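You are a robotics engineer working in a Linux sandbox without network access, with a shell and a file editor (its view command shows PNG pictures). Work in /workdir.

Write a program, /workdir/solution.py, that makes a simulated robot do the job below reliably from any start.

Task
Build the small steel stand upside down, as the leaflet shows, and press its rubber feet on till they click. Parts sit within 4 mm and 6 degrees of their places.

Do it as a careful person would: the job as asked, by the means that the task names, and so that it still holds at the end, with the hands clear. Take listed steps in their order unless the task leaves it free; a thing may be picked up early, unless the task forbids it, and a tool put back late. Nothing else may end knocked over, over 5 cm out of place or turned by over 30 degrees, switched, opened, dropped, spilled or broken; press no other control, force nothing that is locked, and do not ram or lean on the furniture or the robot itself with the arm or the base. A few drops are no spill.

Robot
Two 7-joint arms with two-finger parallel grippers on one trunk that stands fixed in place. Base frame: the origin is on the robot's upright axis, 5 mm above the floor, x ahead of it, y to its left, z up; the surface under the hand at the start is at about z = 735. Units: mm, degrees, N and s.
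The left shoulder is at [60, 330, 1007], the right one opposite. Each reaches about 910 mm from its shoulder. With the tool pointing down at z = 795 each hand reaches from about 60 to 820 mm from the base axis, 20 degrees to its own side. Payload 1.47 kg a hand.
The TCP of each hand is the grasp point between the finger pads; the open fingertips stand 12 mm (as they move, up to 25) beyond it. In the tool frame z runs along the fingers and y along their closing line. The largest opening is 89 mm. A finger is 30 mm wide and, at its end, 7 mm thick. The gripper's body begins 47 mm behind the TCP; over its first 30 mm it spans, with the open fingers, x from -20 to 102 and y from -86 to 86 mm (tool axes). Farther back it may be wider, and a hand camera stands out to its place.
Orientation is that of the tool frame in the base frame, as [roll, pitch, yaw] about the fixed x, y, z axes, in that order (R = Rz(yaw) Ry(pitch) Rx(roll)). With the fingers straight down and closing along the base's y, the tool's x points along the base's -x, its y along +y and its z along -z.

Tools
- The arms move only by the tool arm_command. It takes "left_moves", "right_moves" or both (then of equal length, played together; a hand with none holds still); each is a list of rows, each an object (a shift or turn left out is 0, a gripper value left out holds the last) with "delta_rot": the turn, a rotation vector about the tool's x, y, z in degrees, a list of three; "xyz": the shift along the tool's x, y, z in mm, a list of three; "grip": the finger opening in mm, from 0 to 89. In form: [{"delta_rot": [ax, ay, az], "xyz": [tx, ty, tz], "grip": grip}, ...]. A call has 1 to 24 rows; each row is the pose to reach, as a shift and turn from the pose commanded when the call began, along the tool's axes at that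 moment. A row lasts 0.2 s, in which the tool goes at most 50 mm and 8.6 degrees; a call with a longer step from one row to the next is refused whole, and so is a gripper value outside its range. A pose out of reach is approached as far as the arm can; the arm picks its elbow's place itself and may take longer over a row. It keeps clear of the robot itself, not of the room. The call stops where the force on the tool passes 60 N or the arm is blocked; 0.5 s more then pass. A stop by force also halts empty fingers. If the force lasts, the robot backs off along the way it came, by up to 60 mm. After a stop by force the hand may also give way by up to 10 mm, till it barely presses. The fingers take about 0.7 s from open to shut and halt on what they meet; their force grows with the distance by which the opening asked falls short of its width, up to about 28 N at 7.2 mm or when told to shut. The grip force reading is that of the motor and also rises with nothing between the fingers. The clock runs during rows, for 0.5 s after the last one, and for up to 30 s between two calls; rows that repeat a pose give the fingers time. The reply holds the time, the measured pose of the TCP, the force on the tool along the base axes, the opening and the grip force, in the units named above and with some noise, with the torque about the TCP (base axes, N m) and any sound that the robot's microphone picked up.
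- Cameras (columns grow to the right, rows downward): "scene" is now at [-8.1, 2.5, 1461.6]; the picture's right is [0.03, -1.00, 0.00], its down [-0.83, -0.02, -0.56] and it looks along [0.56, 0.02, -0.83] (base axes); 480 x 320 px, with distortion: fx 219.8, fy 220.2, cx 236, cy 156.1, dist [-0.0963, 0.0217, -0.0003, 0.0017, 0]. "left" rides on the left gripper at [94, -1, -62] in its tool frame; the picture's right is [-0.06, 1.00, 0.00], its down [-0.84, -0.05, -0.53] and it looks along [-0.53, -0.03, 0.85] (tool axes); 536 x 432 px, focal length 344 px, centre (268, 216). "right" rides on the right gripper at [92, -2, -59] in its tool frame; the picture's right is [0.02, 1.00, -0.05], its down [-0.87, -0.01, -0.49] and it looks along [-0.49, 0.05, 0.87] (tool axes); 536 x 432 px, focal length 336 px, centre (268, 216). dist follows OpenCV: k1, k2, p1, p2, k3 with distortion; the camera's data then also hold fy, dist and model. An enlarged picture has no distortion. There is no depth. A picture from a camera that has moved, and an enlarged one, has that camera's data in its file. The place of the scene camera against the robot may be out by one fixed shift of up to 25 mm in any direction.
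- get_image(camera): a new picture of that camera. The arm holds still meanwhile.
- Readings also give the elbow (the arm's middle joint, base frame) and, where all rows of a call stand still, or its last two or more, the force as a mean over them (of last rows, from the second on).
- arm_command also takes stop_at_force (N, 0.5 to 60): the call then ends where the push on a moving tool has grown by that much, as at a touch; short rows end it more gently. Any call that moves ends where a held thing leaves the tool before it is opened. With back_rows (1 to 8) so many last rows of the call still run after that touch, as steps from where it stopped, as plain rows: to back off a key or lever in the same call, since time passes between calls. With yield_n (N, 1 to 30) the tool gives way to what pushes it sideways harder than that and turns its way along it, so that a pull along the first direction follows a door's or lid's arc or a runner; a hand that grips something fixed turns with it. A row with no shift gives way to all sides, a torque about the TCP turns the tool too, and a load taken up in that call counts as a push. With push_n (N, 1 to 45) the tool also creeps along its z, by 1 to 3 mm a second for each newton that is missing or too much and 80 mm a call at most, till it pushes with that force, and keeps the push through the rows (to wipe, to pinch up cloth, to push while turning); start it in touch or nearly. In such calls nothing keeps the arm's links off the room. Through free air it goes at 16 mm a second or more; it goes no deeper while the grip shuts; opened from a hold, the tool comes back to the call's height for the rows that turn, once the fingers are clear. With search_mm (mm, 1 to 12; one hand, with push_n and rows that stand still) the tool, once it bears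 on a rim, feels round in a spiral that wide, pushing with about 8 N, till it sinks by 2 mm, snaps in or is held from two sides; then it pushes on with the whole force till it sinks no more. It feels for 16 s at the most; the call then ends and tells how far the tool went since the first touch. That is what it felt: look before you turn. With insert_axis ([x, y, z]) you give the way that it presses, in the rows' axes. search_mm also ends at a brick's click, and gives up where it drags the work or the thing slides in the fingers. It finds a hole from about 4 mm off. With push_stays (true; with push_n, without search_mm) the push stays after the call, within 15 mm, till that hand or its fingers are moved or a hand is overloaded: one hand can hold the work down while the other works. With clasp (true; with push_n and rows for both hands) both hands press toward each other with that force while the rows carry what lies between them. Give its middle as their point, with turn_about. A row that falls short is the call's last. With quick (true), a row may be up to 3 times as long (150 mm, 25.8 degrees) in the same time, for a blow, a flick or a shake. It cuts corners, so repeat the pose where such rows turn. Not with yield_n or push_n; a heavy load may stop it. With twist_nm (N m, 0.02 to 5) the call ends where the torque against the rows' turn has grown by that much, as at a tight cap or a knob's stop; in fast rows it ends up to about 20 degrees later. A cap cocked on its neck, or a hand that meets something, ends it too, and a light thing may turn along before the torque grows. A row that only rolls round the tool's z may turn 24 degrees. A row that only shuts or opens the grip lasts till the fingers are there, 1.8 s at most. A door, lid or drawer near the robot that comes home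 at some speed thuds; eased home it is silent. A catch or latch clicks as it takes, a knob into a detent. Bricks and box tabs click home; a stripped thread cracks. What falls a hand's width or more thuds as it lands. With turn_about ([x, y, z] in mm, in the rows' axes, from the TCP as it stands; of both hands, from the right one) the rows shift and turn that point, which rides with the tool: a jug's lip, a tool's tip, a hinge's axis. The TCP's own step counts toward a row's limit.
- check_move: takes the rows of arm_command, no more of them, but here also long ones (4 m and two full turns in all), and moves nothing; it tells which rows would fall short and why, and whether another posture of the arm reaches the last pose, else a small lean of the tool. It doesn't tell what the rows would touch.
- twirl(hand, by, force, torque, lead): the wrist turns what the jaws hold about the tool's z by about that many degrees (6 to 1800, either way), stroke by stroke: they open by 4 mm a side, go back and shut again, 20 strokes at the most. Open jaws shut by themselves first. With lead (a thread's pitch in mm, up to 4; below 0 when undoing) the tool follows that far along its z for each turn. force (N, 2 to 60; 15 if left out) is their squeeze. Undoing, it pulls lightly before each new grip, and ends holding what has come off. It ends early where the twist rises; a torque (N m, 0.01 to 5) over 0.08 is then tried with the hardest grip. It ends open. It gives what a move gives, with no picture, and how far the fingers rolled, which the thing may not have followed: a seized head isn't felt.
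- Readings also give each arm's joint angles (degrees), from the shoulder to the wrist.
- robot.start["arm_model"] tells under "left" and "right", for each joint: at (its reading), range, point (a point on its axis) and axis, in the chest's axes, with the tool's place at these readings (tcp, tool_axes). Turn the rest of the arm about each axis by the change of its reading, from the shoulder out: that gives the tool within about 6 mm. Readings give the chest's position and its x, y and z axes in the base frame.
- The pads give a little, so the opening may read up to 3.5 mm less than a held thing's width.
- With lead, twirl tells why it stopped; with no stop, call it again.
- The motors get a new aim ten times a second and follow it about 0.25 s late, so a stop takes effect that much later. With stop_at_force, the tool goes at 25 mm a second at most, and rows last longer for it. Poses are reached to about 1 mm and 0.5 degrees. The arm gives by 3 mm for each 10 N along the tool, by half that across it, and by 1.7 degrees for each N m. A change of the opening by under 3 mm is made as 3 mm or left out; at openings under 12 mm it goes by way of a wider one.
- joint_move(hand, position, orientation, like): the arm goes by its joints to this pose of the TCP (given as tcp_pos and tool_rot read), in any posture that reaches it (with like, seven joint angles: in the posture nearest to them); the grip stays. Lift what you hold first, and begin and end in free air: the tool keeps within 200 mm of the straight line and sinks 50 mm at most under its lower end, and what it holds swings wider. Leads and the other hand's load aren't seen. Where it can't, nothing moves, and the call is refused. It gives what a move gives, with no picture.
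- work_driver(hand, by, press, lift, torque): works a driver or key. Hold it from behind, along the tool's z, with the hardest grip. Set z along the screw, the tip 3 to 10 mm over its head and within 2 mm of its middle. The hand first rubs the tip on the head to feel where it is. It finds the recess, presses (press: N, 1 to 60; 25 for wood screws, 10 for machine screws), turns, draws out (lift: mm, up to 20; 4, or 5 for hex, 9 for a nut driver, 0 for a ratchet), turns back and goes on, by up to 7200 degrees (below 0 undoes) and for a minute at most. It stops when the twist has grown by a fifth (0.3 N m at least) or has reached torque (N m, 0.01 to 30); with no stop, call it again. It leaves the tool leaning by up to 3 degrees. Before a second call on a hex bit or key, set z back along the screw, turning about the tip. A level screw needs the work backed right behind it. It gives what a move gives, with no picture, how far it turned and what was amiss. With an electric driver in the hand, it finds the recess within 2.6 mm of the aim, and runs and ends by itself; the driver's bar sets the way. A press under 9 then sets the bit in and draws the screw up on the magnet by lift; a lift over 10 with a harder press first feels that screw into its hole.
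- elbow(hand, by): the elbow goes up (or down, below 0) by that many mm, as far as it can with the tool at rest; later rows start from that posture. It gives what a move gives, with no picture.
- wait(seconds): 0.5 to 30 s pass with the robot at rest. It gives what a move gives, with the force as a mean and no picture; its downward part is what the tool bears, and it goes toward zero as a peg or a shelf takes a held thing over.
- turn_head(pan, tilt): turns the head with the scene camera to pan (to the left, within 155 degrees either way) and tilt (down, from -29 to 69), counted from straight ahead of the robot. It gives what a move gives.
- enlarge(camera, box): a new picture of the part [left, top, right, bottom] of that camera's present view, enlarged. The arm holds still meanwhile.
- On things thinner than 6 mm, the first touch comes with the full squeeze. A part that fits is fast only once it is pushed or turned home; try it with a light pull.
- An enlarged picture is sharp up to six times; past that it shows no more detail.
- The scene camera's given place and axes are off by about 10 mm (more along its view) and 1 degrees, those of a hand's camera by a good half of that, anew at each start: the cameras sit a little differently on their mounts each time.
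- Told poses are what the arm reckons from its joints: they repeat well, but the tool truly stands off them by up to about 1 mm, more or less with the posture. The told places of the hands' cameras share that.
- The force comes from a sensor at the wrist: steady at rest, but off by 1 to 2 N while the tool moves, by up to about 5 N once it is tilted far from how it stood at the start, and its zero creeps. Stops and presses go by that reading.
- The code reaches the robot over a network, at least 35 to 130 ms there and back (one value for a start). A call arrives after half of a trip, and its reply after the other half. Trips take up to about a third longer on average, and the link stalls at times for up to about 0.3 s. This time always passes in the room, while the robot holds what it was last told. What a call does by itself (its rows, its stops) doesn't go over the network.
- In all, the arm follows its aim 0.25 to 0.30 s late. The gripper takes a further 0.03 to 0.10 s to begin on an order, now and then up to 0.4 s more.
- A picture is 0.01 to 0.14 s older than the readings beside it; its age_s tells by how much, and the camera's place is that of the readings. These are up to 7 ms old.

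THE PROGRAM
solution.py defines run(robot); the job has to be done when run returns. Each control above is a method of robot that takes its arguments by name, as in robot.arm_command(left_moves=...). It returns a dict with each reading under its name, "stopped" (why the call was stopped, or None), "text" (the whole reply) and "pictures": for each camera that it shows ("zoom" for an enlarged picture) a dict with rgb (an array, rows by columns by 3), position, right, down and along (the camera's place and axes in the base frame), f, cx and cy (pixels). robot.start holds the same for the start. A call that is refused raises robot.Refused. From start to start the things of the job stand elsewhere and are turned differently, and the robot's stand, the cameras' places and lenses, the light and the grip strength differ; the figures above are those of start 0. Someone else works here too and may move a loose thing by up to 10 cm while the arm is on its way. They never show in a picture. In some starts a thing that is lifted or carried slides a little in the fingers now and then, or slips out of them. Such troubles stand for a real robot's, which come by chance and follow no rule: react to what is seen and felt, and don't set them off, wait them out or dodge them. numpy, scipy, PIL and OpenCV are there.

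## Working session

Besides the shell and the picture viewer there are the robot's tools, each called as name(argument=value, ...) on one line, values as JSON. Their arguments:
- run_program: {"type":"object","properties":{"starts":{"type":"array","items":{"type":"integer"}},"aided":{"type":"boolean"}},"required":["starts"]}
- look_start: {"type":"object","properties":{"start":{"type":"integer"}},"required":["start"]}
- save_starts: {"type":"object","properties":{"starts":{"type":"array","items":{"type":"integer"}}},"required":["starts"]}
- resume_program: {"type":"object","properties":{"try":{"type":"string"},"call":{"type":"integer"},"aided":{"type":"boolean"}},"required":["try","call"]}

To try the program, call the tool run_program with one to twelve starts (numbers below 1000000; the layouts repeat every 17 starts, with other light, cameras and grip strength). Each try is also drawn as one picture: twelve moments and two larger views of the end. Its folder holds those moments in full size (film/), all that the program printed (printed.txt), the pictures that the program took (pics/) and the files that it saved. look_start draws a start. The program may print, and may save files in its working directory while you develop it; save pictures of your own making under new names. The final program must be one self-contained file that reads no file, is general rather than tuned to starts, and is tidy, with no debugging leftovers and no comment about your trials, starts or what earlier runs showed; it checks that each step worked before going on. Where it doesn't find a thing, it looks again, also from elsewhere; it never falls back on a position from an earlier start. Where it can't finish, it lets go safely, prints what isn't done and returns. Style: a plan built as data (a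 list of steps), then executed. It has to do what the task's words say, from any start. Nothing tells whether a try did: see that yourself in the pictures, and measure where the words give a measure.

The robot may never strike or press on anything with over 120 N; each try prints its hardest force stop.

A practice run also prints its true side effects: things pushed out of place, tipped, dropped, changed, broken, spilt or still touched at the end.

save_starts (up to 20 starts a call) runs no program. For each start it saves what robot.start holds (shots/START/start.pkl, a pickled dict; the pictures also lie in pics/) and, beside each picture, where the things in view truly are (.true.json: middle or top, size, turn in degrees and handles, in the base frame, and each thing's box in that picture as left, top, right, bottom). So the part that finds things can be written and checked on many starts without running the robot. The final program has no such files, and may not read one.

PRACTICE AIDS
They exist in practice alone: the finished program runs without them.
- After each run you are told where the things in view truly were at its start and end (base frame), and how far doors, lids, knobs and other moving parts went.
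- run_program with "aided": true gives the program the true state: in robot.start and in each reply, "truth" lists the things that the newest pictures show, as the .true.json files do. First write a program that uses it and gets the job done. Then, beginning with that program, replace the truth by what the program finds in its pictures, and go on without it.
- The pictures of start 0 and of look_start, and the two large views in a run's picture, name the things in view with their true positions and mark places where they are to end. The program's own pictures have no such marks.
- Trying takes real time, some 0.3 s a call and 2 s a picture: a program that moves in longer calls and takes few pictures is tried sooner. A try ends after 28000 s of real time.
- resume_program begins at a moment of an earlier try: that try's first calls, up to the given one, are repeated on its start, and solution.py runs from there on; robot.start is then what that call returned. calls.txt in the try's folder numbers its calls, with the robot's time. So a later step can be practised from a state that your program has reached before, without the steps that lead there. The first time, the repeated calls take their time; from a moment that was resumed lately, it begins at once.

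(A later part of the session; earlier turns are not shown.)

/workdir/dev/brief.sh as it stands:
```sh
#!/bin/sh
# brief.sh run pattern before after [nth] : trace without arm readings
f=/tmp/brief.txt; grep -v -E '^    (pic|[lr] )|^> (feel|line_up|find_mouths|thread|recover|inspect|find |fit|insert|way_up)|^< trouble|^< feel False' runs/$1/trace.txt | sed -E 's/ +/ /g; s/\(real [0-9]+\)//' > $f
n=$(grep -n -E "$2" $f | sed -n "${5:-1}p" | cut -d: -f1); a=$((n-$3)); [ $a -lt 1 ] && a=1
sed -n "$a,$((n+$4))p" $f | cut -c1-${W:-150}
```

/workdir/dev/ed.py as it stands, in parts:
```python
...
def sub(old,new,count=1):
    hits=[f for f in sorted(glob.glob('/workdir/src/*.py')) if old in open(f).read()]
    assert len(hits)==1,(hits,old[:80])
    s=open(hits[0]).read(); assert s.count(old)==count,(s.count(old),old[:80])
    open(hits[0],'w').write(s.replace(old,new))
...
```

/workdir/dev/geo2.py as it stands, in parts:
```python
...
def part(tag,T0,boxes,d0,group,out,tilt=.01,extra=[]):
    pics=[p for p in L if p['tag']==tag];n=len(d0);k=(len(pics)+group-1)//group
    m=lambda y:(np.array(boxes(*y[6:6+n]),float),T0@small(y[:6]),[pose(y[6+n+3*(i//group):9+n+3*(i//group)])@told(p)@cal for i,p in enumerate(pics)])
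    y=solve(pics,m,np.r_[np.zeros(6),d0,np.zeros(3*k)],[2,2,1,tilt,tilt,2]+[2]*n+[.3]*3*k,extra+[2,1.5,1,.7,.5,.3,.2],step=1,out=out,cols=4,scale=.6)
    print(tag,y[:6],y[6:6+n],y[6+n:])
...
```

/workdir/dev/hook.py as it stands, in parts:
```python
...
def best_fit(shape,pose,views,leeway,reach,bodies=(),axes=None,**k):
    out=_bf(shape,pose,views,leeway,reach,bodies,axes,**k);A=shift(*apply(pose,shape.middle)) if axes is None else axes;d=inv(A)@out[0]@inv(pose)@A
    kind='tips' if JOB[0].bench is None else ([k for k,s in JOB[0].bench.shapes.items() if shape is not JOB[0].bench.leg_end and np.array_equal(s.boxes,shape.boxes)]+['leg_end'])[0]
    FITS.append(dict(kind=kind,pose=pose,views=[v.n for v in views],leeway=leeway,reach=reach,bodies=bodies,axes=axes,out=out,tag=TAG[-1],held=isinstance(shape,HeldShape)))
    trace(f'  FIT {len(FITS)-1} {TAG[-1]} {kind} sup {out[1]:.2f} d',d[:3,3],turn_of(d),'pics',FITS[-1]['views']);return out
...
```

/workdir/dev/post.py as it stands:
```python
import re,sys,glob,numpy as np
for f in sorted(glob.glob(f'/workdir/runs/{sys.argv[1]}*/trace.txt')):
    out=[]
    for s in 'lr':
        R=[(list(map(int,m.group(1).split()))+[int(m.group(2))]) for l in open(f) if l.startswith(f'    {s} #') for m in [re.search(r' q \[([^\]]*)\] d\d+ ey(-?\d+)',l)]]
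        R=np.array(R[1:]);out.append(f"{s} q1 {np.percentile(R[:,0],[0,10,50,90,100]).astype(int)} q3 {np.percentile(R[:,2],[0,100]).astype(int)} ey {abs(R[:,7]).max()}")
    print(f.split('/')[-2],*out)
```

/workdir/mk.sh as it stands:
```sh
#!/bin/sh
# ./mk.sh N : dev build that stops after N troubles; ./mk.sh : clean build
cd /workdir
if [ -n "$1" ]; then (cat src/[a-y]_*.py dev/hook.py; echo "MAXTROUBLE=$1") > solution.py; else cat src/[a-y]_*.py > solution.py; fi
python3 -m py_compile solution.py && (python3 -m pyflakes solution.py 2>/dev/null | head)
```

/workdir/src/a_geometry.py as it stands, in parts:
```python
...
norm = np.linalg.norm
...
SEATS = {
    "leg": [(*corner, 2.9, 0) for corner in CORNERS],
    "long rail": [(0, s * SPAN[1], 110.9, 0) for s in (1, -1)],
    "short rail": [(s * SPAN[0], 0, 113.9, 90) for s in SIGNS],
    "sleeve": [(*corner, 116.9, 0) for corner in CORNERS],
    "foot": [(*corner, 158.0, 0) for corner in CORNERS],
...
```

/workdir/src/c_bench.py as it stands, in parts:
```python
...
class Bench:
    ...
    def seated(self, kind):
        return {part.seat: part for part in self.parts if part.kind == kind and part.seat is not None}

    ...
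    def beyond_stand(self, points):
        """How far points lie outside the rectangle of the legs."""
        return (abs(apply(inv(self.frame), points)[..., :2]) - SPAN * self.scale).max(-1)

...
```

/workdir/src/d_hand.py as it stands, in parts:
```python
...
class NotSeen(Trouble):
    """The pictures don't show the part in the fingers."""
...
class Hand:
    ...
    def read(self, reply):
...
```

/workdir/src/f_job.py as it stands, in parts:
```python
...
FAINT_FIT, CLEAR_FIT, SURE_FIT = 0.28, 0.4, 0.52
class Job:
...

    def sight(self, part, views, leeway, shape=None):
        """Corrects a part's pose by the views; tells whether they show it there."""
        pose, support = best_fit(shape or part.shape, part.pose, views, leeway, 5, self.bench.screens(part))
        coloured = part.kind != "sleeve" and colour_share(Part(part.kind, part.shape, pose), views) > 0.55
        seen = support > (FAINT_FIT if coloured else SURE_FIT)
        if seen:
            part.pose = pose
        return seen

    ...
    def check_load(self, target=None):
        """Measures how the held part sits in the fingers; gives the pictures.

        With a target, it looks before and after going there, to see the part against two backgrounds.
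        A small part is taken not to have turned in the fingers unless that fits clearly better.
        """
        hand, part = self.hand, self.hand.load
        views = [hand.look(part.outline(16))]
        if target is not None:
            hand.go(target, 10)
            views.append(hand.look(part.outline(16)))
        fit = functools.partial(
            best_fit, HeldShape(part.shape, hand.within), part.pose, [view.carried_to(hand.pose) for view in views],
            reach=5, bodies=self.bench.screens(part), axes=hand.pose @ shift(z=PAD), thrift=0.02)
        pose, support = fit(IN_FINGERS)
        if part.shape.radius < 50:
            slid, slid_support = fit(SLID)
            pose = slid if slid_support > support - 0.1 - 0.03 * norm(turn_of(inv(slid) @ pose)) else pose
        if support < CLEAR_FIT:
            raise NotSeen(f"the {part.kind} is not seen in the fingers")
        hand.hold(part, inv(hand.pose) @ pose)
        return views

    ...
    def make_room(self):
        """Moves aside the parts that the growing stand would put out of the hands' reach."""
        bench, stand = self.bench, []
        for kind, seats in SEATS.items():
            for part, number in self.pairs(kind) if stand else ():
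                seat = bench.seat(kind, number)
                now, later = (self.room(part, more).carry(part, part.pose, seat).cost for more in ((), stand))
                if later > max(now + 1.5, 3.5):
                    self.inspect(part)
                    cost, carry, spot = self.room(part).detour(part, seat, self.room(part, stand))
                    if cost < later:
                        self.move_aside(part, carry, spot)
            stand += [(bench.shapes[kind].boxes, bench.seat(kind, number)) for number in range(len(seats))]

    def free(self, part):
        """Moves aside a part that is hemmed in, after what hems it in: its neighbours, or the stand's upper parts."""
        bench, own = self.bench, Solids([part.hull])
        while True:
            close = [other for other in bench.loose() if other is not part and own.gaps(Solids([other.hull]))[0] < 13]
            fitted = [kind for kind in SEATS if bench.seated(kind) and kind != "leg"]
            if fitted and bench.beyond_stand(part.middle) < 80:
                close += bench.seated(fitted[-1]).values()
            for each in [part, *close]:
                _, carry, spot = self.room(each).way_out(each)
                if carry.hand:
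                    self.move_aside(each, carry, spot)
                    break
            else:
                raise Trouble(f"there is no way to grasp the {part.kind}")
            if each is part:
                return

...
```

View /tmp/m.png

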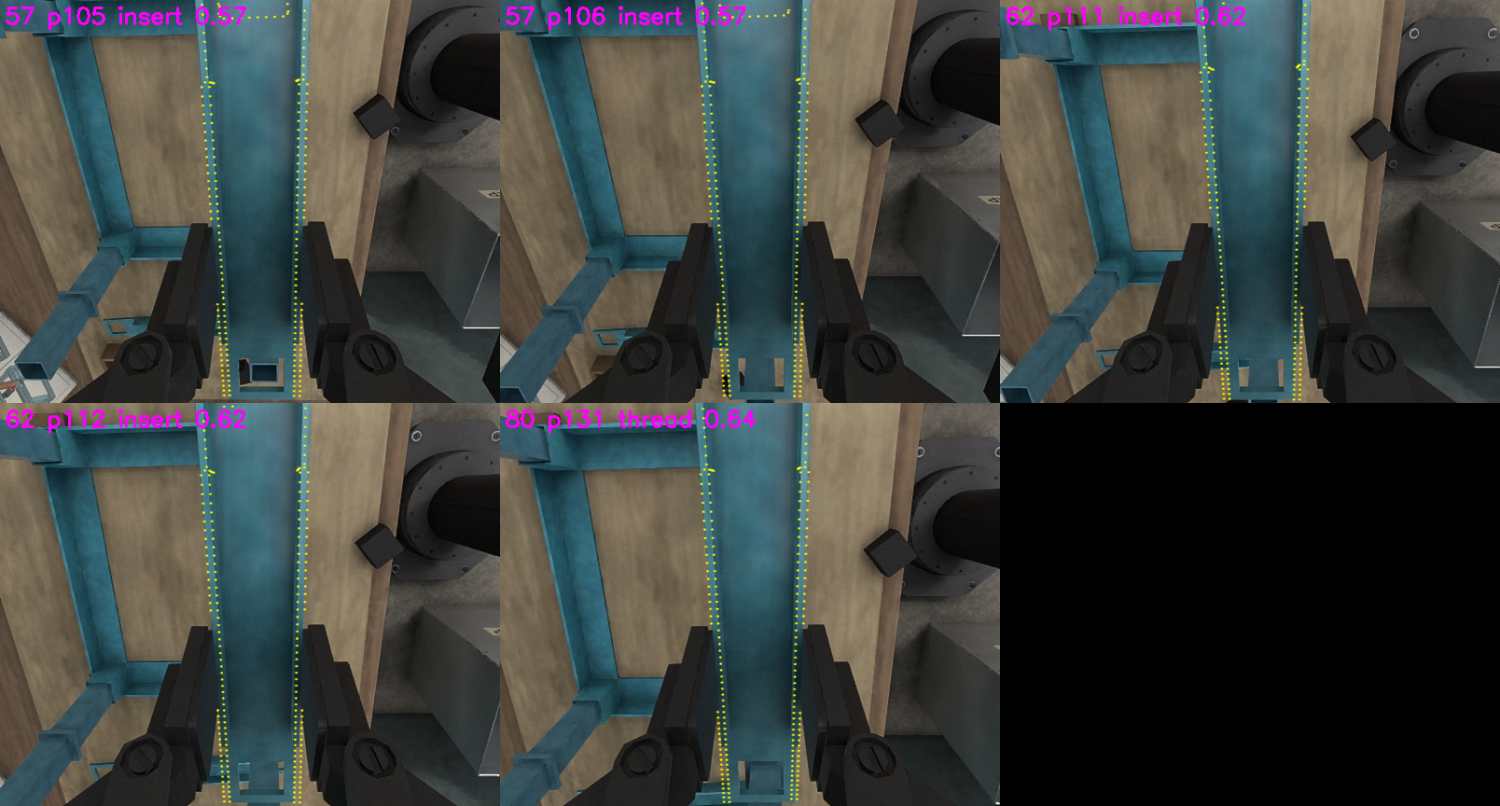

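```bash
cd /workdir && dev/brief.sh 028_start94 "FIT 55 " 22 0 | grep -v -E "leg_end|find_mouths"; sed -n 1,200p src/b_view.py; for r in runs/02[378]_*; do grep -E "FIT [0-9]+ (insert|thread|pick) (long|short) rail" $r/trace.txt | awk '{printf "%s%s:%s ", substr($3,1,1), substr($4,1,1), $7}'; echo; done
```

```text
< line_up [[0.09, 0.34, -0.44], [-0.24, 0.33, 0.25]]
< feel True [-0.11 -0.86 2.95] [-0.72 -0.16 -0.1 ]
< thread long rail False
 FIT 47 insert long rail sup 0.55 d [ 0. 0.17 -0.03] [-0.12 -0.22 0.06] pics [93, 94]
< line_up [[0.41, 0.01, -0.14], [0.51, 0.02, -0.46]]
< feel True [ 0.01 -1.65 4.93] [-0.6 -0.16 -0.08]
< thread long rail False
 FIT 52 insert long rail sup 0.55 d [ 0.25 -0.14 1.39] [-0.07 -0.15 0.04] pics [99, 100]
< line_up [[0.14, -0.07, -0.56], [0.4, -0.08, -0.72]]
< thread long rail False


# ---------------------------------------------------------------------------- pictures

def camera_pose(picture):
    pose = shift(*picture["position"])
    axes = np.array([picture["right"], picture["down"], picture["along"]]).T
    pose[:3, :3] = Rotation.from_matrix(axes).as_matrix()
    return pose


def sample(image, pixels):
    pixels = pixels.astype(np.float32)
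    return cv2.remap(image, pixels[..., 0], pixels[..., 1], cv2.INTER_LINEAR,
                     borderMode=cv2.BORDER_REPLICATE)


class View:
    """One picture from a hand camera, with the camera's pose, and the fingers and their load as they were."""

    DIRECTIONS = 8

    def __init__(self, picture, correction, fingers=None, load=()):
        self.rgb = np.asarray(picture["rgb"])
        self.size = np.array(self.rgb.shape[1::-1])
        self.focal = picture["f"]
        self.centre = np.array([picture["cx"], picture["cy"]]) - 0.5
        self.told = camera_pose(picture)
        self.pose = self.told @ correction
        self.fingers, self.load = fingers, load
        self.tone = cv2.GaussianBlur(16 * np.sqrt(self.rgb.astype(np.float32) + 4), (0, 0), 0.8)
        self.ridge_maps = {}

    def carried_to(self, tool):
        """The same picture of what the hand holds, as if taken with the hand at another pose."""
        view = copy.copy(self)
        view.pose, view.fingers, view.load = tool @ inv(self.fingers[1]) @ self.pose, (self.fingers[0], tool), ()
        return view

    def project(self, points, pose=None):
        local = apply(inv(self.pose if pose is None else pose), points)
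        return self.focal * local[..., :2] / np.maximum(local[..., 2:], 1) + self.centre

    def covers(self, pixels, border=3):
        return ((pixels > border) & (pixels < self.size - 1 - border)).all(-1)

    def pixel_size(self, point):
        return max(apply(inv(self.pose), point)[2], 30) / self.focal

    def on_plane(self, pixels, z):
        """Where the rays through these pixels meet the level z."""
        flat = (np.asarray(pixels) - self.centre) / self.focal
        rays = flat @ self.pose[:3, :2].T + self.pose[:3, 2]
        return self.pose[:3, 3] + rays * (z - self.pose[2, 3]) / np.minimum(rays[..., 2:], -0.05)

    def silhouette(self, bodies, grow=0):
        mask = np.zeros(self.rgb.shape[:2], np.uint8)
        for boxes, pose in bodies:
            for pixels in self.project(apply(pose, corners(boxes))):
                outline = cv2.convexHull(np.clip(pixels, -2e4, 2e4).round().astype(np.int32))
                cv2.fillConvexPoly(mask, outline, 1)
        return cv2.dilate(mask, np.ones((2 * grow + 1,) * 2, np.uint8)) > 0

    def sees(self, points, bodies):
        """Which points are in the picture and hidden neither by the bodies nor by the hand."""
        seen = self.covers(self.project(points))
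        for boxes, pose in [*bodies, self.fingers, *self.load]:
            local = inv(pose)
            seen[seen] = ~screened(boxes, apply(local, points[seen]), apply(local, self.pose[:3, 3]))
        return seen

    def colours(self):
        """For each of the kit's colours, how much each pixel looks like it (0 to 1)."""
        red, green, blue = np.log(self.tone).transpose(2, 0, 1)
        bluish, reddish = (blue - red - 0.07) / 0.06, (red - green - np.median(red - green) - 0.1) / 0.08
        dark = (np.percentile(self.tone.max(-1), 60) * 0.8 - self.tone.max(-1)) / 25
        return {name: np.clip(likeness, 0, 1).astype(np.float32) for name, likeness in (
            ("blue", bluish), ("red", reddish), ("black", np.minimum(dark, 1 - reddish)),
            ("grey", np.minimum(1 - reddish, 2.5 - bluish)))}

    def rectangles(self, size, covered):
        """How much each pixel seems to lie within a rectangle of edges of that size, in pixels."""
        reach = int(max(size))
        around = np.mgrid[-reach:reach + 1, -reach:reach + 1].T
        ridges = self.ridges(2) * ~covered

        def sides(k, length, apart):
            along, across = abs(around @ turn(z=180 * k / self.DIRECTIONS)[:2, :2]).transpose(2, 0, 1)
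            lines = (along < 0.4 * length) & (abs(across - apart / 2) < 1.5)
            return cv2.filter2D(ridges[k], cv2.CV_32F, lines / lines.sum() / 170)

        best = np.max([np.minimum(sides(k, *size), sides(k - self.DIRECTIONS // 2, *size[::-1]))
                       for k in range(self.DIRECTIONS)], 0)
        return cv2.dilate(best, (norm(around, axis=-1) < 0.2 * sum(size)).astype(np.uint8))

    def ridges(self, width):
        """For each direction: how clear an edge runs that way within width pixels (0 to 1)."""
        if width not in self.ridge_maps:
            dx, dy = (cv2.Sobel(self.tone, cv2.CV_32F, *order, scale=1 / 8) for order in ((1, 0), (0, 1)))
            doubled = ((dy - 1j * dx) ** 2).sum(-1)
            clear = np.clip((np.sqrt(abs(doubled)) - 2.5) / 6, 0, 1)
            disc = cv2.getStructuringElement(cv2.MORPH_ELLIPSE, (2 * width - 1,) * 2)
            layers = []
            for k in range(self.DIRECTIONS):
                match = np.clip(3 * np.cos(np.angle(doubled) - 2 * np.pi * k / self.DIRECTIONS) - 1.6, 0, 1)
                layers.append(cv2.GaussianBlur(cv2.dilate(clear * match, disc), (0, 0), 0.5 * width))
            self.ridge_maps[width] = (255 * np.array(layers)).astype(np.uint8)
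        return self.ridge_maps[width]

    def edges_near(self, points, ways, reach):
        """Looks across model edges, up to reach mm, for the edges in the picture.

        Gives the pixels found, the normals that were followed, and where there was an edge.
        """
        pixels = self.project(points)
        along = unit(self.project(points + 0.1 * ways) - pixels)
        normals = along[:, ::-1] * (1, -1)
        reach = max(1.5, reach / self.pixel_size(points.mean(0)))
        steps = np.arange(-int(reach) - 2, int(reach) + 3)
        line = pixels[:, None] + steps[:, None] * normals[:, None]
        strips = [sample(self.tone, line + aside * along[:, None]) for aside in (-2, 0, 2)]
        profile = sum(strips) / 3
        slope = norm(profile[:, 2:] - profile[:, :-2], axis=-1) / 2
        askew = norm(strips[2] - strips[0], axis=-1)[:, 2:-2] / 4
        before, here, after, steps = slope[:, :-2], slope[:, 1:-1], slope[:, 2:], steps[2:-2]
        peak = (here >= before) & (here > after) & (here > 3.0) & (here > 2 * askew)
        merit = peak * np.minimum(here, 15) * np.exp(-1.5 * (steps / reach) ** 2)
        best = np.arange(len(points)), merit.argmax(1)
        bend = np.minimum(before[best] - 2 * here[best] + after[best], -1e-6)
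        offset = steps[best[1]] + 0.5 * (before[best] - after[best]) / bend
        return pixels + offset[:, None] * normals, normals, peak[best]


def fit_edges(shape, views, model, leeway, reaches, bodies=()):
    """Finds the numbers for which a shape's edges lie on those in the views.

    model(numbers) gives the shape's pose and the cameras' poses; leeway is how far each number
    is expected to be from 0. Gives the numbers and how well the views support them (0 to 1).
    """
    leeway, views = np.asarray(leeway, float), [copy.copy(view) for view in views]
    free = np.eye(len(leeway))
    x = np.zeros(len(leeway))
    for stage, reach in enumerate(reaches):
        pose, cameras = model(x * leeway)
        points, ways = apply(pose, shape.points), shape.ways @ pose[:3, :3].T
        for view, camera in zip(views, cameras):
            view.pose = camera
        if stage % 3 == 0:
            shown = [np.flatnonzero(view.sees(points, [(shape.boxes, pose), *bodies])
                                    & (abs((unit(points - view.pose[:3, 3]) * ways).sum(1)) < 0.94))
                     for view in views]
        matches = []
        for k, (view, seen) in enumerate(zip(views, shown)):
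            if len(seen):
                pixels, normals, found = view.edges_near(points[seen], ways[seen], reach)
                slack = max(0.4, 0.25 * reach / view.pixel_size(points[seen].mean(0)))
                matches.append((k, seen[found], pixels[found], normals[found] / slack))
        if sum(len(match[1]) for match in matches) < 12:
            return x * leeway, 0.0

        def misfit(x):
            pose, cameras = model(x * leeway)
            points = apply(pose, shape.points)
            return np.concatenate([((views[k].project(points[own], cameras[k]) - pixels) * normals).sum(1)
                                   for k, own, pixels, normals in matches])

        errors = misfit(x)
        slopes = np.array([(misfit(x + 1e-4 * step) - errors) / 1e-4 for step in free])
        for _ in range(5):
            weighted = slopes / (1 + errors ** 2) / 4
            step = -np.linalg.solve(weighted @ slopes.T + free, weighted @ errors + x)
            x, errors = x + step, errors + step @ slopes
    hits = np.concatenate([match[1] for match in matches])[abs(errors) < 3]
    return x * leeway, shape.support(shape.ways[hits].sum(0), shape.ways[np.concatenate(shown)].sum(0))


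def narrowing(reach):
    return [r for r in (10, 7, 5, 3.5, 2.5, 1.8, 1.2, 0.8, 0.5, 0.3) if r <= reach]


def refine(shape, pose, views, leeway, reach, bodies=(), axes=None):
    """The pose near the given one that fits the views best, and its support.

    leeway: three shifts and three turns in the given axes, else in the base's, at the shape's middle.
    Each camera is allowed to be a little off its told place.
    """
    axes = shift(*apply(pose, shape.middle)) if axes is None else axes
    within = inv(axes) @ pose

    def model(x):
        return axes @ nudge(x[:6]) @ within, [shift(*off) @ view.pose for off, view in zip(x[6:].reshape(-1, 3), views)]

    doubt = [0.1 + norm(view.pose[:3, 3] - axes[:3, 3]) / 600 for view in views]
    x, support = fit_edges(shape, views, model, [*leeway, *np.repeat(doubt, 3)], narrowing(reach), bodies)
    return model(x)[0], support


def best_fit(shape, pose, views, leeway, reach, bodies=(), axes=None, thrift=0.008):
    """Like refine, but also from poses round the given one, in case that one leads to the wrong edges.
ps:0.71 pl:0.57 il:0.89 tl:0.90 il:0.35 pl:0.59 il:0.88 tl:0.86 il:0.42 ps:0.73 is:0.79 ts:0.81 is:0.35 ps:0.81 is:0.85 ts:0.80 is:0.54 
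ps:0.79 pl:0.58 il:0.91 tl:0.92 il:0.57 pl:0.60 pl:0.38 il:0.92 tl:0.89 il:0.38 ps:0.80 ps:0.77 is:0.92 ts:0.90 is:0.45 ps:0.72 is:0.88 ts:0.90 is:0.68 
pl:0.60 il:0.92 tl:0.90 il:0.57 pl:0.42 il:0.88 tl:0.87 il:0.50 ps:0.80 is:0.88 ts:0.89 is:0.70 ps:0.75 is:0.88 ts:0.88 is:0.46 
pl:0.73 il:0.85 tl:0.88 il:0.50 pl:0.69 il:0.82 tl:0.90 il:0.42 ps:0.74 is:0.88 ts:0.85 is:0.50 ps:0.71 ps:0.73 is:0.81 ts:0.83 is:0.48 
pl:0.88 il:0.89 tl:0.93 il:0.48 pl:0.91 il:0.84 tl:0.85 il:0.48 ps:0.89 is:0.86 ts:0.83 is:0.44 ps:0.84 is:0.84 ts:0.83 is:0.68 
pl:0.89 il:0.91 tl:0.92 il:0.56 pl:0.80 il:0.85 tl:0.87 il:0.43 ps:0.90 is:0.93 ts:0.89 is:0.54 ps:0.80 ps:0.90 is:0.95 ts:0.88 is:0.70 
pl:0.84 il:0.94 tl:0.91 il:0.59 pl:0.85 il:0.87 tl:0.90 il:0.59 ps:0.90 is:0.88 ts:0.88 is:0.60 ps:0.90 is:0.89 ts:0.94 is:0.55 
pl:0.84 il:0.79 tl:0.88 il:0.48 pl:0.85 il:0.90 tl:0.89 il:0.70 ps:0.89 is:0.91 ts:0.88 is:0.52 ps:0.89 is:0.90 ts:0.87 is:0.40 
pl:0.91 il:0.90 tl:0.85 il:0.58 pl:0.18 pl:0.92 il:0.93 tl:0.93 il:0.52 ps:0.88 is:0.88 ts:0.81 is:0.75 ps:0.91 is:0.79 ts:0.79 is:0.50 
pl:0.69 il:0.88 tl:0.86 il:0.35 il:0.42 il:0.63 pl:0.82 il:0.82 tl:0.83 il:0.40 ps:0.89 is:0.90 ts:0.80 is:0.67 ps:0.90 is:0.77 ts:0.81 is:0.35 
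pl:0.86 il:0.89 tl:0.90 il:0.44 pl:0.82 il:0.88 tl:0.88 il:0.43 ps:0.88 is:0.88 ts:0.80 is:0.74 ps:0.89 is:0.87 ts:0.88 is:0.47 
pl:0.88 il:0.75 tl:0.77 il:0.54 pl:0.88 il:0.87 tl:0.86 il:0.46 ps:0.89 is:0.87 ts:0.84 is:0.56 ps:0.90 is:0.86 ts:0.81 is:0.62 
pl:0.89 il:0.86 tl:0.82 il:0.46 pl:0.89 pl:0.85 il:0.88 tl:0.85 il:0.64 ps:0.92 ps:0.88 ps:0.91 is:0.82 ts:0.85 is:0.66 ps:0.88 is:0.87 ts:0.85 is:0.57 
ps:0.88 pl:0.36 il:0.55 il:0.55 il:0.55 il:0.57 il:0.62 il:0.61 il:0.62 il:0.61 tl:0.64 pl:0.83 il:0.89 tl:0.88 il:0.57 pl:0.86 pl:0.86 il:0.89 tl:0.86 il:0.56 ps:0.86 is:0.81 ts:0.75 is:0.54 ps:0.91 ps:0.90 is:0.84 ts:0.84 is:0.50 
pl:0.79 il:0.89 tl:0.89 il:0.54 pl:0.86 il:0.82 tl:0.88 il:0.42 ps:0.93 is:0.94 ts:0.87 is:0.50 ps:0.89 is:0.87 ts:0.88 is:0.65 
pl:0.88 il:0.92 tl:0.92 il:0.54 pl:0.90 il:0.91 tl:0.92 il:0.50 ps:0.85 ps:0.88 is:0.85 ts:0.88 is:0.56 ps:0.88 is:0.94 ts:0.87 is:0.63 ps:0.84 ps:0.79 pl:0.87 pl:0.83 pl:0.86 il:0.88 tl:0.90 il:0.46 pl:0.89 il:0.82 tl:0.91 il:0.39 ps:0.89 is:0.87 ts:0.83 is:0.38 ps:0.85 is:0.82 ts:0.84 is:0.41 ps:0.73 ps:0.88 pl:0.87 pl:0.89 pl:0.92 il:0.87 tl:0.90 il:0.36 pl:0.86 il:0.85 tl:0.85 il:0.62 ps:0.88 is:0.89 ts:0.91 is:0.72 ps:0.87 is:0.84 ts:0.81 is:0.53 ps:0.84 ps:0.82 pl:0.94 pl:0.88 pl:0.91 il:0.93 tl:0.91 il:0.50 pl:0.88 pl:0.94 il:0.88 tl:0.93 il:0.35 ps:0.89 is:0.95 ts:0.95 is:0.63 ps:0.89 is:0.81 ts:0.78 is:0.42 ps:0.82 ps:0.81 pl:0.87 
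```

```bash
cd /workdir && for k in "pick leg" "pick sleeve" "pick foot" "inspect leg" "inspect sleeve" "inspect foot" "inspect (long|short) rail" "thread leg" "thread sleeve" "thread foot"; do echo "$k: $(cat runs/02[678]_*/trace.txt | grep -E "FIT [0-9]+ $k sup" | sed -E 's/.* sup ([0-9.]+) .*/\1/' | sort -n | awk '{a[NR]=$1} END {for(i=1;i<=12;i++) printf "%s ",a[i]; print "med",a[int(NR/2)],"n",NR}')"; done; sed -n 200,300p src/b_view.py
```

```text
pick leg: 0.74 0.74 0.78 0.78 0.79 0.80 0.81 0.82 0.82 0.82 0.82 0.83 med 0.87 n 71
pick sleeve: 0.00 0.47 0.55 0.63 0.63 0.67 0.67 0.68 0.69 0.69 0.69 0.70 med 0.82 n 121
pick foot: 0.60 0.62 0.62 0.64 0.64 0.65 0.70 0.71 0.71 0.71 0.72 0.72 med 0.76 n 105
inspect leg: 0.65 0.66 0.69 0.71 0.71 0.73 0.74 0.75 0.76 0.76 0.77 0.78 med 0.82 n 71
inspect sleeve: 0.69 0.78 0.79 0.80 0.81 0.82 0.83 0.83 0.83 0.83 0.83 0.83 med 0.88 n 94
inspect foot: 0.53 0.60 0.61 0.70 0.70 0.71 0.72 0.72 0.72 0.73 0.73 0.74 med 0.80 n 94
inspect (long|short) rail: 0.70 0.71 0.72 0.72 0.73 0.74 0.74 0.75 0.75 0.75 0.76 0.76 med 0.82 n 103
thread leg: 0.55 0.63 0.71 0.73 0.74 0.74 0.74 0.75 0.75 0.75 0.76 0.76 med 0.80 n 64
thread sleeve: 0.60 0.62 0.68 0.69 0.73 0.74 0.74 0.76 0.76 0.76 0.76 0.77 med 0.87 n 158
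thread foot: 0.55 0.56 0.57 0.58 0.61 0.66 0.68 0.68 0.71 0.71 0.72 0.72 med 0.81 n 150
    """Like refine, but also from poses round the given one, in case that one leads to the wrong edges.

    thrift is the support that a fit has to gain for each of the first few mm that it moves the shape.
    """
    axes = shift(*apply(pose, shape.middle)) if axes is None else axes
    scatter = np.random.default_rng(0).normal(size=(20, 6)) * leeway
    steps = [np.zeros(6)] + [s * step for step in np.diag(leeway) if step.max() >= 1 for s in SIGNS]

    def merit(fit):
        return fit[1] - thrift * min(norm(apply(fit[0] - pose, shape.points), axis=1).mean(), 4)

    best = refine(shape, pose, views, leeway, 1.8, bodies, axes)
    for from_best, offsets, reach in (False, steps, reach), (False, 0.5 * scatter, 1.8), (True, 0.3 * scatter[:10], 1.2):
        for offset in offsets:
            if best[1] < 0.88:
                start = axes @ nudge(offset) @ inv(axes) @ (best[0] if from_best else pose)
                best = max(best, refine(shape, start, views, leeway, reach, bodies, axes), key=merit)
    return best


def evidence(shape, pose, views, bodies):
    """Edge points that the views bear out, less half of those that they should show and don't."""
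    total = 0.0
    for view in views:
        fitted = refine(shape, pose, [view], [0.5] * 6, 1.8, bodies)[0]
        points, ways = apply(fitted, shape.points), shape.ways @ fitted[:3, :3].T
        seen = view.sees(points, [(shape.boxes, fitted), *bodies])
        if seen.any():
            total += 1.5 * view.edges_near(points[seen], ways[seen], 0.6)[2].sum() - 0.5 * seen.sum()
    return total


def scan(shape, turns, middles, views, covered, step):
    """Tries each turn at each of its places for the shape's middle; gives the best pose.

    covered holds a mask for each view of the pixels that show other things.
    """
    points, ways, showing = shape.sketch
    points, ways = (each @ turns[:, :3, :3].transpose(0, 2, 1) for each in (points - shape.middle, ways))
    centre = middles.mean((0, 1))
    total, count = np.zeros(middles.shape[:2]), np.full(middles.shape[:2], 10.0)
    for view, mask in zip(views, covered):
        toward_eye = (view.pose[:3, 3] - centre) @ turns[:, :3, :3]
        shown = showing[(toward_eye @ Shape.SIGHT_LINES.T).argmax(1)]
        along = view.project(centre + points + ways) - view.project(centre + points)
        direction = np.rint(heading(along.T).T / 180 * View.DIRECTIONS).astype(int) % View.DIRECTIONS
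        local = (apply(inv(view.pose), middles).astype(np.float32)[:, :, None]
                 + (points @ view.pose[:3, :3]).astype(np.float32)[:, None])
        zoom = view.focal / np.maximum(local[..., 2], 1)
        column, row = (np.clip((local[..., k] * zoom + float(view.centre[k] + 0.5)).astype(np.int32),
                               0, view.size[k] - 1) for k in (0, 1))
        counted = shown[:, None] & np.pad(~mask[1:-1, 1:-1], 1)[row, column]
        ridges = view.ridges(int(np.ceil(0.55 * step / view.pixel_size(centre))))
        total += (ridges[direction[:, None], row, column] * counted).sum(-1)
        count += counted.sum(-1)
    best = np.unravel_index((total / count).argmax(), total.shape)
    return shift(*middles[best]) @ turns[best[0]] @ shift(*-shape.middle)


def spot_frame(view, level):
    """Finds the frame as a blue rectangle; gives its rough pose and scale, or None."""
    cell = 3.0
    steps = cell * np.arange(-130, 131)
    grid = np.stack([*np.meshgrid(steps, steps, indexing="ij"), np.zeros((len(steps),) * 2)], -1)
    ground = grid + view.on_plane(view.centre, level + 10)
    pixels = view.project(ground)
    blue = sample(view.colours["blue"], pixels) * view.covers(pixels)
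    best, found = 0.55, None
    for yaw, scale in itertools.product(range(-180, 0, 3), (0.86, 0.91, 0.96, 1.01, 1.06)):
        outside = (abs(apply(turn(z=-yaw), grid[70:-70, 70:-70])[..., :2]) / scale - SPAN).max(-1)
        band, beside = abs(outside) < 14, (abs(outside) > 18) & (abs(outside) < 30)
        merit = cv2.filter2D(blue, -1, band / band.sum() - beside / beside.sum(),
                             borderType=cv2.BORDER_CONSTANT)
        if merit.max() > best:
            x, y, _ = ground[np.unravel_index(merit.argmax(), merit.shape)]
            best, found = merit.max(), (shift(x, y, level) @ turn(z=yaw), scale)
    return found


def calibrate(shape, pose, scale, views, correction, pivot=None):
    """Fits the frame's pose and scale and the error of the camera's mount to views from all round.

    A pivot is a point, in the camera's axes, that the given correction already gets right.
    """
    about = shift() if pivot is None else shift(*pivot)

    def corrected(x):
        return correction @ about @ nudge(x[6:12]) @ inv(about)

    def model(x):
        size = np.diag([scale + x[12]] * 3 + [1])
        return pose @ nudge(x[:6]) @ size, [view.told @ corrected(x) for view in views]

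    leeway = [10, 10, 15, 0.05, 0.05, 3, *([5, 5, 10] if pivot is None else [0.01] * 3), 0.6, 0.6, 0.6, 0.04]
    x, support = fit_edges(shape, views, model, leeway, [14, 14, 10, 7, 5, 3.5, 2.5] + narrowing(3.5))
    return pose @ nudge(x[:6]), scale + x[12], corrected(x), support
```

```bash
cd /workdir && cp -r src dev/src_v3 && cat dev/ed.py && python3 - <<'E'
exec(open('dev/ed.py').read())
sub('''        seen = support > (FAINT_FIT if coloured else SURE_FIT)''','''        seen = support > (FAINT_FIT if coloured and not close_up else SURE_FIT)''')
sub('''    def sight(self, part, views, leeway, shape=None):''','''    def sight(self, part, views, leeway, close_up=None):''')
sub('''best_fit(shape or part.shape, part.pose''','''best_fit(close_up or part.shape, part.pose''')
sub('''        A small part is taken not to have turned in the fingers unless that fits clearly better.
''','''        A small part is taken not to have turned in the fingers unless that fits clearly better.
        A rail has to fit well, as its flanges alone fit anywhere along its length.
''')
sub('''        if support < CLEAR_FIT:
            raise NotSeen(''','''        if support < max(CLEAR_FIT, 0.75 - 0.08 * len(part.tried) if "rail" in part.kind else 0):
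            raise NotSeen(''')
sub('''                if later > max(now + 1.5, 3.5):''','''                if later > now + 1.3:''')
sub('''            fitted = [kind for kind in SEATS if bench.seated(kind) and kind != "leg"]
            if fitted and bench.beyond_stand(part.middle) < 80:
                close += bench.seated(fitted[-1]).values()
''','''            fitted = [kind for kind in SEATS if bench.seated(kind)]
            if fitted and bench.beyond_stand(part.middle) < 80:
                close += sorted(bench.seated(fitted[-1]).values(), key=lambda other: norm(other.middle - part.middle))
''')
E
./mk.sh 14; dev/brief.sh 028_start99 "^!! fit foot 4: the sleeve was no" 6 2; grep -n -B3 "fell short" runs/028_start94/trace.txt | cut -c1-200 | head; grep -c "> pick" runs/028_start99/trace.txt; grep -l leant runs/02[78]*/trace.txt; python3 dev/post.py 028
```

```text
import glob
def sub(old,new,count=1):
    hits=[f for f in sorted(glob.glob('/workdir/src/*.py')) if old in open(f).read()]
    assert len(hits)==1,(hits,old[:80])
    s=open(hits[0]).read(); assert s.count(old)==count,(s.count(old),old[:80])
    open(hits[0],'w').write(s.replace(old,new))
def between(a,b,new):
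    hits=[f for f in sorted(glob.glob('/workdir/src/*.py')) if a in open(f).read()]
    assert len(hits)==1,(hits,a[:80])
    s=open(hits[0]).read(); assert s.count(a)==1,a
    i=s.index(a); j=s.index(b,i+1) if b else len(s)
    open(hits[0],'w').write(s[:i]+new+s[j:])
 FIT 324 set_down sleeve sup 0.84 d [-0.34 -0.31 -0.18] [-0.24 -0.03 -0.12] pics [452, 453]
 FIT 325 set_down sleeve sup 0.85 d [-0.31 -0.31 -0.19] [-0.01 -0. 0. ] pics [452, 453]
< feel True [0.23 0.15 4.03] [ 0.06 -0.08 0.05]
> pick sleeve cost 0.6 left w26 lean 15 [-3. 0. 44.] open 46/40 
 FIT 326 pick sleeve sup 0.47 d [ 0.32 1.15 -0.5 ] [ 0. 0. -1.17] pics [454]
> forget sleeve [501.06 50.82 889.3 ] 
!! fit foot 4: the sleeve was no longer there
< find sleeve plain_fits [ 402. -371. 773.]t0
< find sleeve odd_fits [ 402. -371. 773.]t0
1200-    r #705 t=1062.1 [615.6  63.2 981.7] tilt [1.2 2. ] yaw -3.7 q [36 57 -7 29  8 96 37] d648 ey-173 F [-1.   0.  -1.1] o 29.9 
1201-    r #706 t=1062.9 [615.9  63.7 977.4] tilt [0.7 2.1] yaw -3.7 q [36 59 -7 26  8 97 37] d649 ey-171 F [-1.2 -0.2 -1.2] o 29.9 
1202-    r #707 t=1063.9 [615.   63.  970.2] tilt [0.5 2.7] yaw -3.2 q [35 58 -2 28  3 96 38] d648 ey-173 F [-0.8 -0.2 -1.6] o 29.9 
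1203:< trouble insert the right arm fell short of its aim
1204:< trouble fit the right arm fell short of its aim
1205:!! fit short rail 2: the right arm fell short of its aim
139
028_start100 l q1 [-59 -21   1  18  62] q3 [-53  53] ey 427 r q1 [-36 -16   9  36  53] q3 [-57  52] ey 468
028_start101 l q1 [-29  -6  18  33  68] q3 [-59  33] ey 464 r q1 [-16   0  16  27  46] q3 [-39  50] ey 414
028_start85 l q1 [-45 -12  17  36  85] q3 [-40  75] ey 529 r q1 [-25  -6  16  33  56] q3 [-42  40] ey 438
028_start94 l q1 [-30 -10  22  42  58] q3 [-42  33] ey 395 r q1 [-17  10  24  43  73] q3 [-58  18] ey 462
028_start97 l q1 [-8 10 28 42 79] q3 [-54  24] ey 507 r q1 [-13  14  29  48  67] q3 [-55  17] ey 442
028_start99 l q1 [-50 -12   8  27  68] q3 [-55  75] ey 415 r q1 [-55 -13   9  32  74] q3 [-70  60] ey 501
```

```bash
cd /workdir && dev/brief.sh 028_start94 "fell short" 28 22 | grep -v -E "leg_end|find_mouths|way_up"; grep -E "^> pick" runs/028_start94/trace.txt | cut -c1-70
```

```text
 FIT 103 insert long rail sup 0.56 d [ 0.06 -0.21 -0.58] [-0.04 0.16 0.08] pics [170]
< insert long rail 0 off [ 0.06 -0.21 -0.58] tilt 0.2
 FIT 104 inspect short rail sup 0.82 d [-1.59 0.86 -0.44] [ 0.02 -0.24 0.1 ] pics [172, 173, 174]
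< inspect [ 471.88 -482.96 762.13] [ 471.9 -482.4 755.7] z[-0.01 -0.08 1. ] yaw -88.0
> pick short rail cost 0.9 right w30 lean 0 [10. 0. 27.] open 50/44 
 FIT 105 pick short rail sup 0.86 d [ 0.44 -0.04 -0.34] [-0. 0. 0.] pics [179]
 FIT 108 insert short rail sup 0.81 d [-0.39 0.14 0.81] [ 0.22 -0.07 -0.35] pics [180, 181]
< line_up [[-0.23, -0.25, -0.15], [-0.17, 0.21, 0.4]]
< line_up [[0.55, -0.36, 0.23], [0.6, 0.38, -0.38]]
 FIT 111 thread short rail sup 0.75 d [ 0.24 -0.07 0.07] [0.17 0.08 0.02] pics [182]
< thread short rail True
 FIT 112 insert short rail sup 0.54 d [-1.13 0.58 -0.95] [ 0.12 0.46 -0.09] pics [183]
< insert short rail 1 off [-1.13 0.58 -0.95] tilt 0.5
 FIT 113 inspect short rail sup 0.87 d [ 0.09 -0.05 0.5 ] [0.35 0.07 0.12] pics [185, 186, 187]
< inspect [ 503.84 -334.07 765.46] [ 503.8 -334.1 759. ] z[-0. 0. 1.] yaw -48.1
> pick short rail cost 1.0 right w30 lean 0 [10. 0. 27.] open 50/44 
 FIT 114 pick short rail sup 0.91 d [ 0.33 -0.03 -0.09] [0. 0. 0.] pics [192]
!! fit short rail 2: the right arm fell short of its aim
> set_down [ 606.7 -279.8 759.9] z[0. 0. 1.] yaw 41.7 
 FIT 117 set_down short rail sup 0.89 d [ 0.26 0.15 -0. ] [ 0.21 -0.49 -0.31] pics [194, 195]
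< feel True [0.48 0.3 3.9 ] [-0.25 0.3 -0.14]
 FIT 118 inspect short rail sup 0.78 d [-0.52 0.18 0.17] [-0.14 -0.01 0.3 ] pics [197, 198, 199]
< inspect [ 606.57 -279.44 765.52] [ 606.6 -279.4 759.1] z[-0. 0. 1.] yaw 41.8
> pick short rail cost 0.8 right w30 lean 10 [ 8. 0. 29.] open 50/44 
 FIT 119 pick short rail sup 0.90 d [ 0.1 0.08 -0.1 ] [ 0. 0. -0.11] pics [204]
 FIT 122 insert short rail sup 0.84 d [0.09 0.04 0.83] [ 0.16 -0.17 -0.41] pics [205, 206]
< line_up [[0.04, 0.42, -0.2], [0.04, -0.32, 0.62]]
< line_up [[0.1, 0.08, 0.14], [0.06, -0.61, -0.47]]
 FIT 125 thread short rail sup 0.84 d [0.38 0.2 0.13] [-0.01 0.15 -0.03] pics [207]
< thread short rail True
 FIT 126 insert short rail sup 0.50 d [-0.34 0.97 -1.05] [-0.3 0.39 0.21] pics [208]
< insert short rail 0 off [-0.34 0.97 -1.05] tilt 0.5
 FIT 127 inspect sleeve sup 0.87 d [-0.53 -0.05 -1.67] [-0.6 0.64 0.61] pics [210, 211, 212]
> pick short rail cost 1.3 right w30 lean -10 [12.  0. 29.] open 50/44
> pick leg cost 0.0 right w19 lean 0 [  0.   0. 150.] open 39/33 (real
> pick leg cost 0.1 right w19 lean 15 [ -3.   0. 150.] open 39/33 (rea
> pick leg cost 0.0 left w19 lean 0 [  0.   0. 150.] open 39/33 (real 
> pick leg cost 0.2 left w19 lean 15 [ -3.   0. 150.] open 39/33 (real
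> pick long rail cost 0.5 left w30 lean 10 [18.  0. 29.] open 50/44 (r
> pick long rail cost 0.5 left w30 lean 10 [18.  0. 29.] open 50/44 (r
> pick long rail cost 0.5 left w30 lean 0 [20.  0. 27.] open 43/44 (re
> pick long rail cost 2.5 left w30 lean 20 [-5.  0. 31.] open 50/44 (r
> pick short rail cost 0.9 right w30 lean 0 [10.  0. 27.] open 50/44 (
> pick short rail cost 1.0 right w30 lean 0 [10.  0. 27.] open 50/44 (
> pick short rail cost 0.8 right w30 lean 10 [ 8.  0. 29.] open 50/44 
> pick sleeve cost 0.4 right w25 lean 0 [ 0.  0. 42.] open 45/39 (real
> pick sleeve cost 0.7 right w25 lean 15 [-3.  0. 41.] open 45/39 (rea
> pick sleeve cost 0.8 left w25 lean 0 [ 0.  0. 42.] open 45/39 (real 
> pick sleeve cost 0.9 left w25 lean 15 [-3.  0. 41.] open 45/39 (real
> pick foot cost 0.1 right w26 lean 0 [ 0.  0. 28.] open 46/40 (real 1
> pick foot cost 0.3 right w26 lean -30 [ 6.  0. 33.] open 46/40 (real
> pick foot cost 0.0 left w26 lean 0 [ 0.  0. 28.] open 46/40 (real 19
> pick foot cost 0.2 left w26 lean 15 [-3.  0. 32.] open 46/40 (real 2
```

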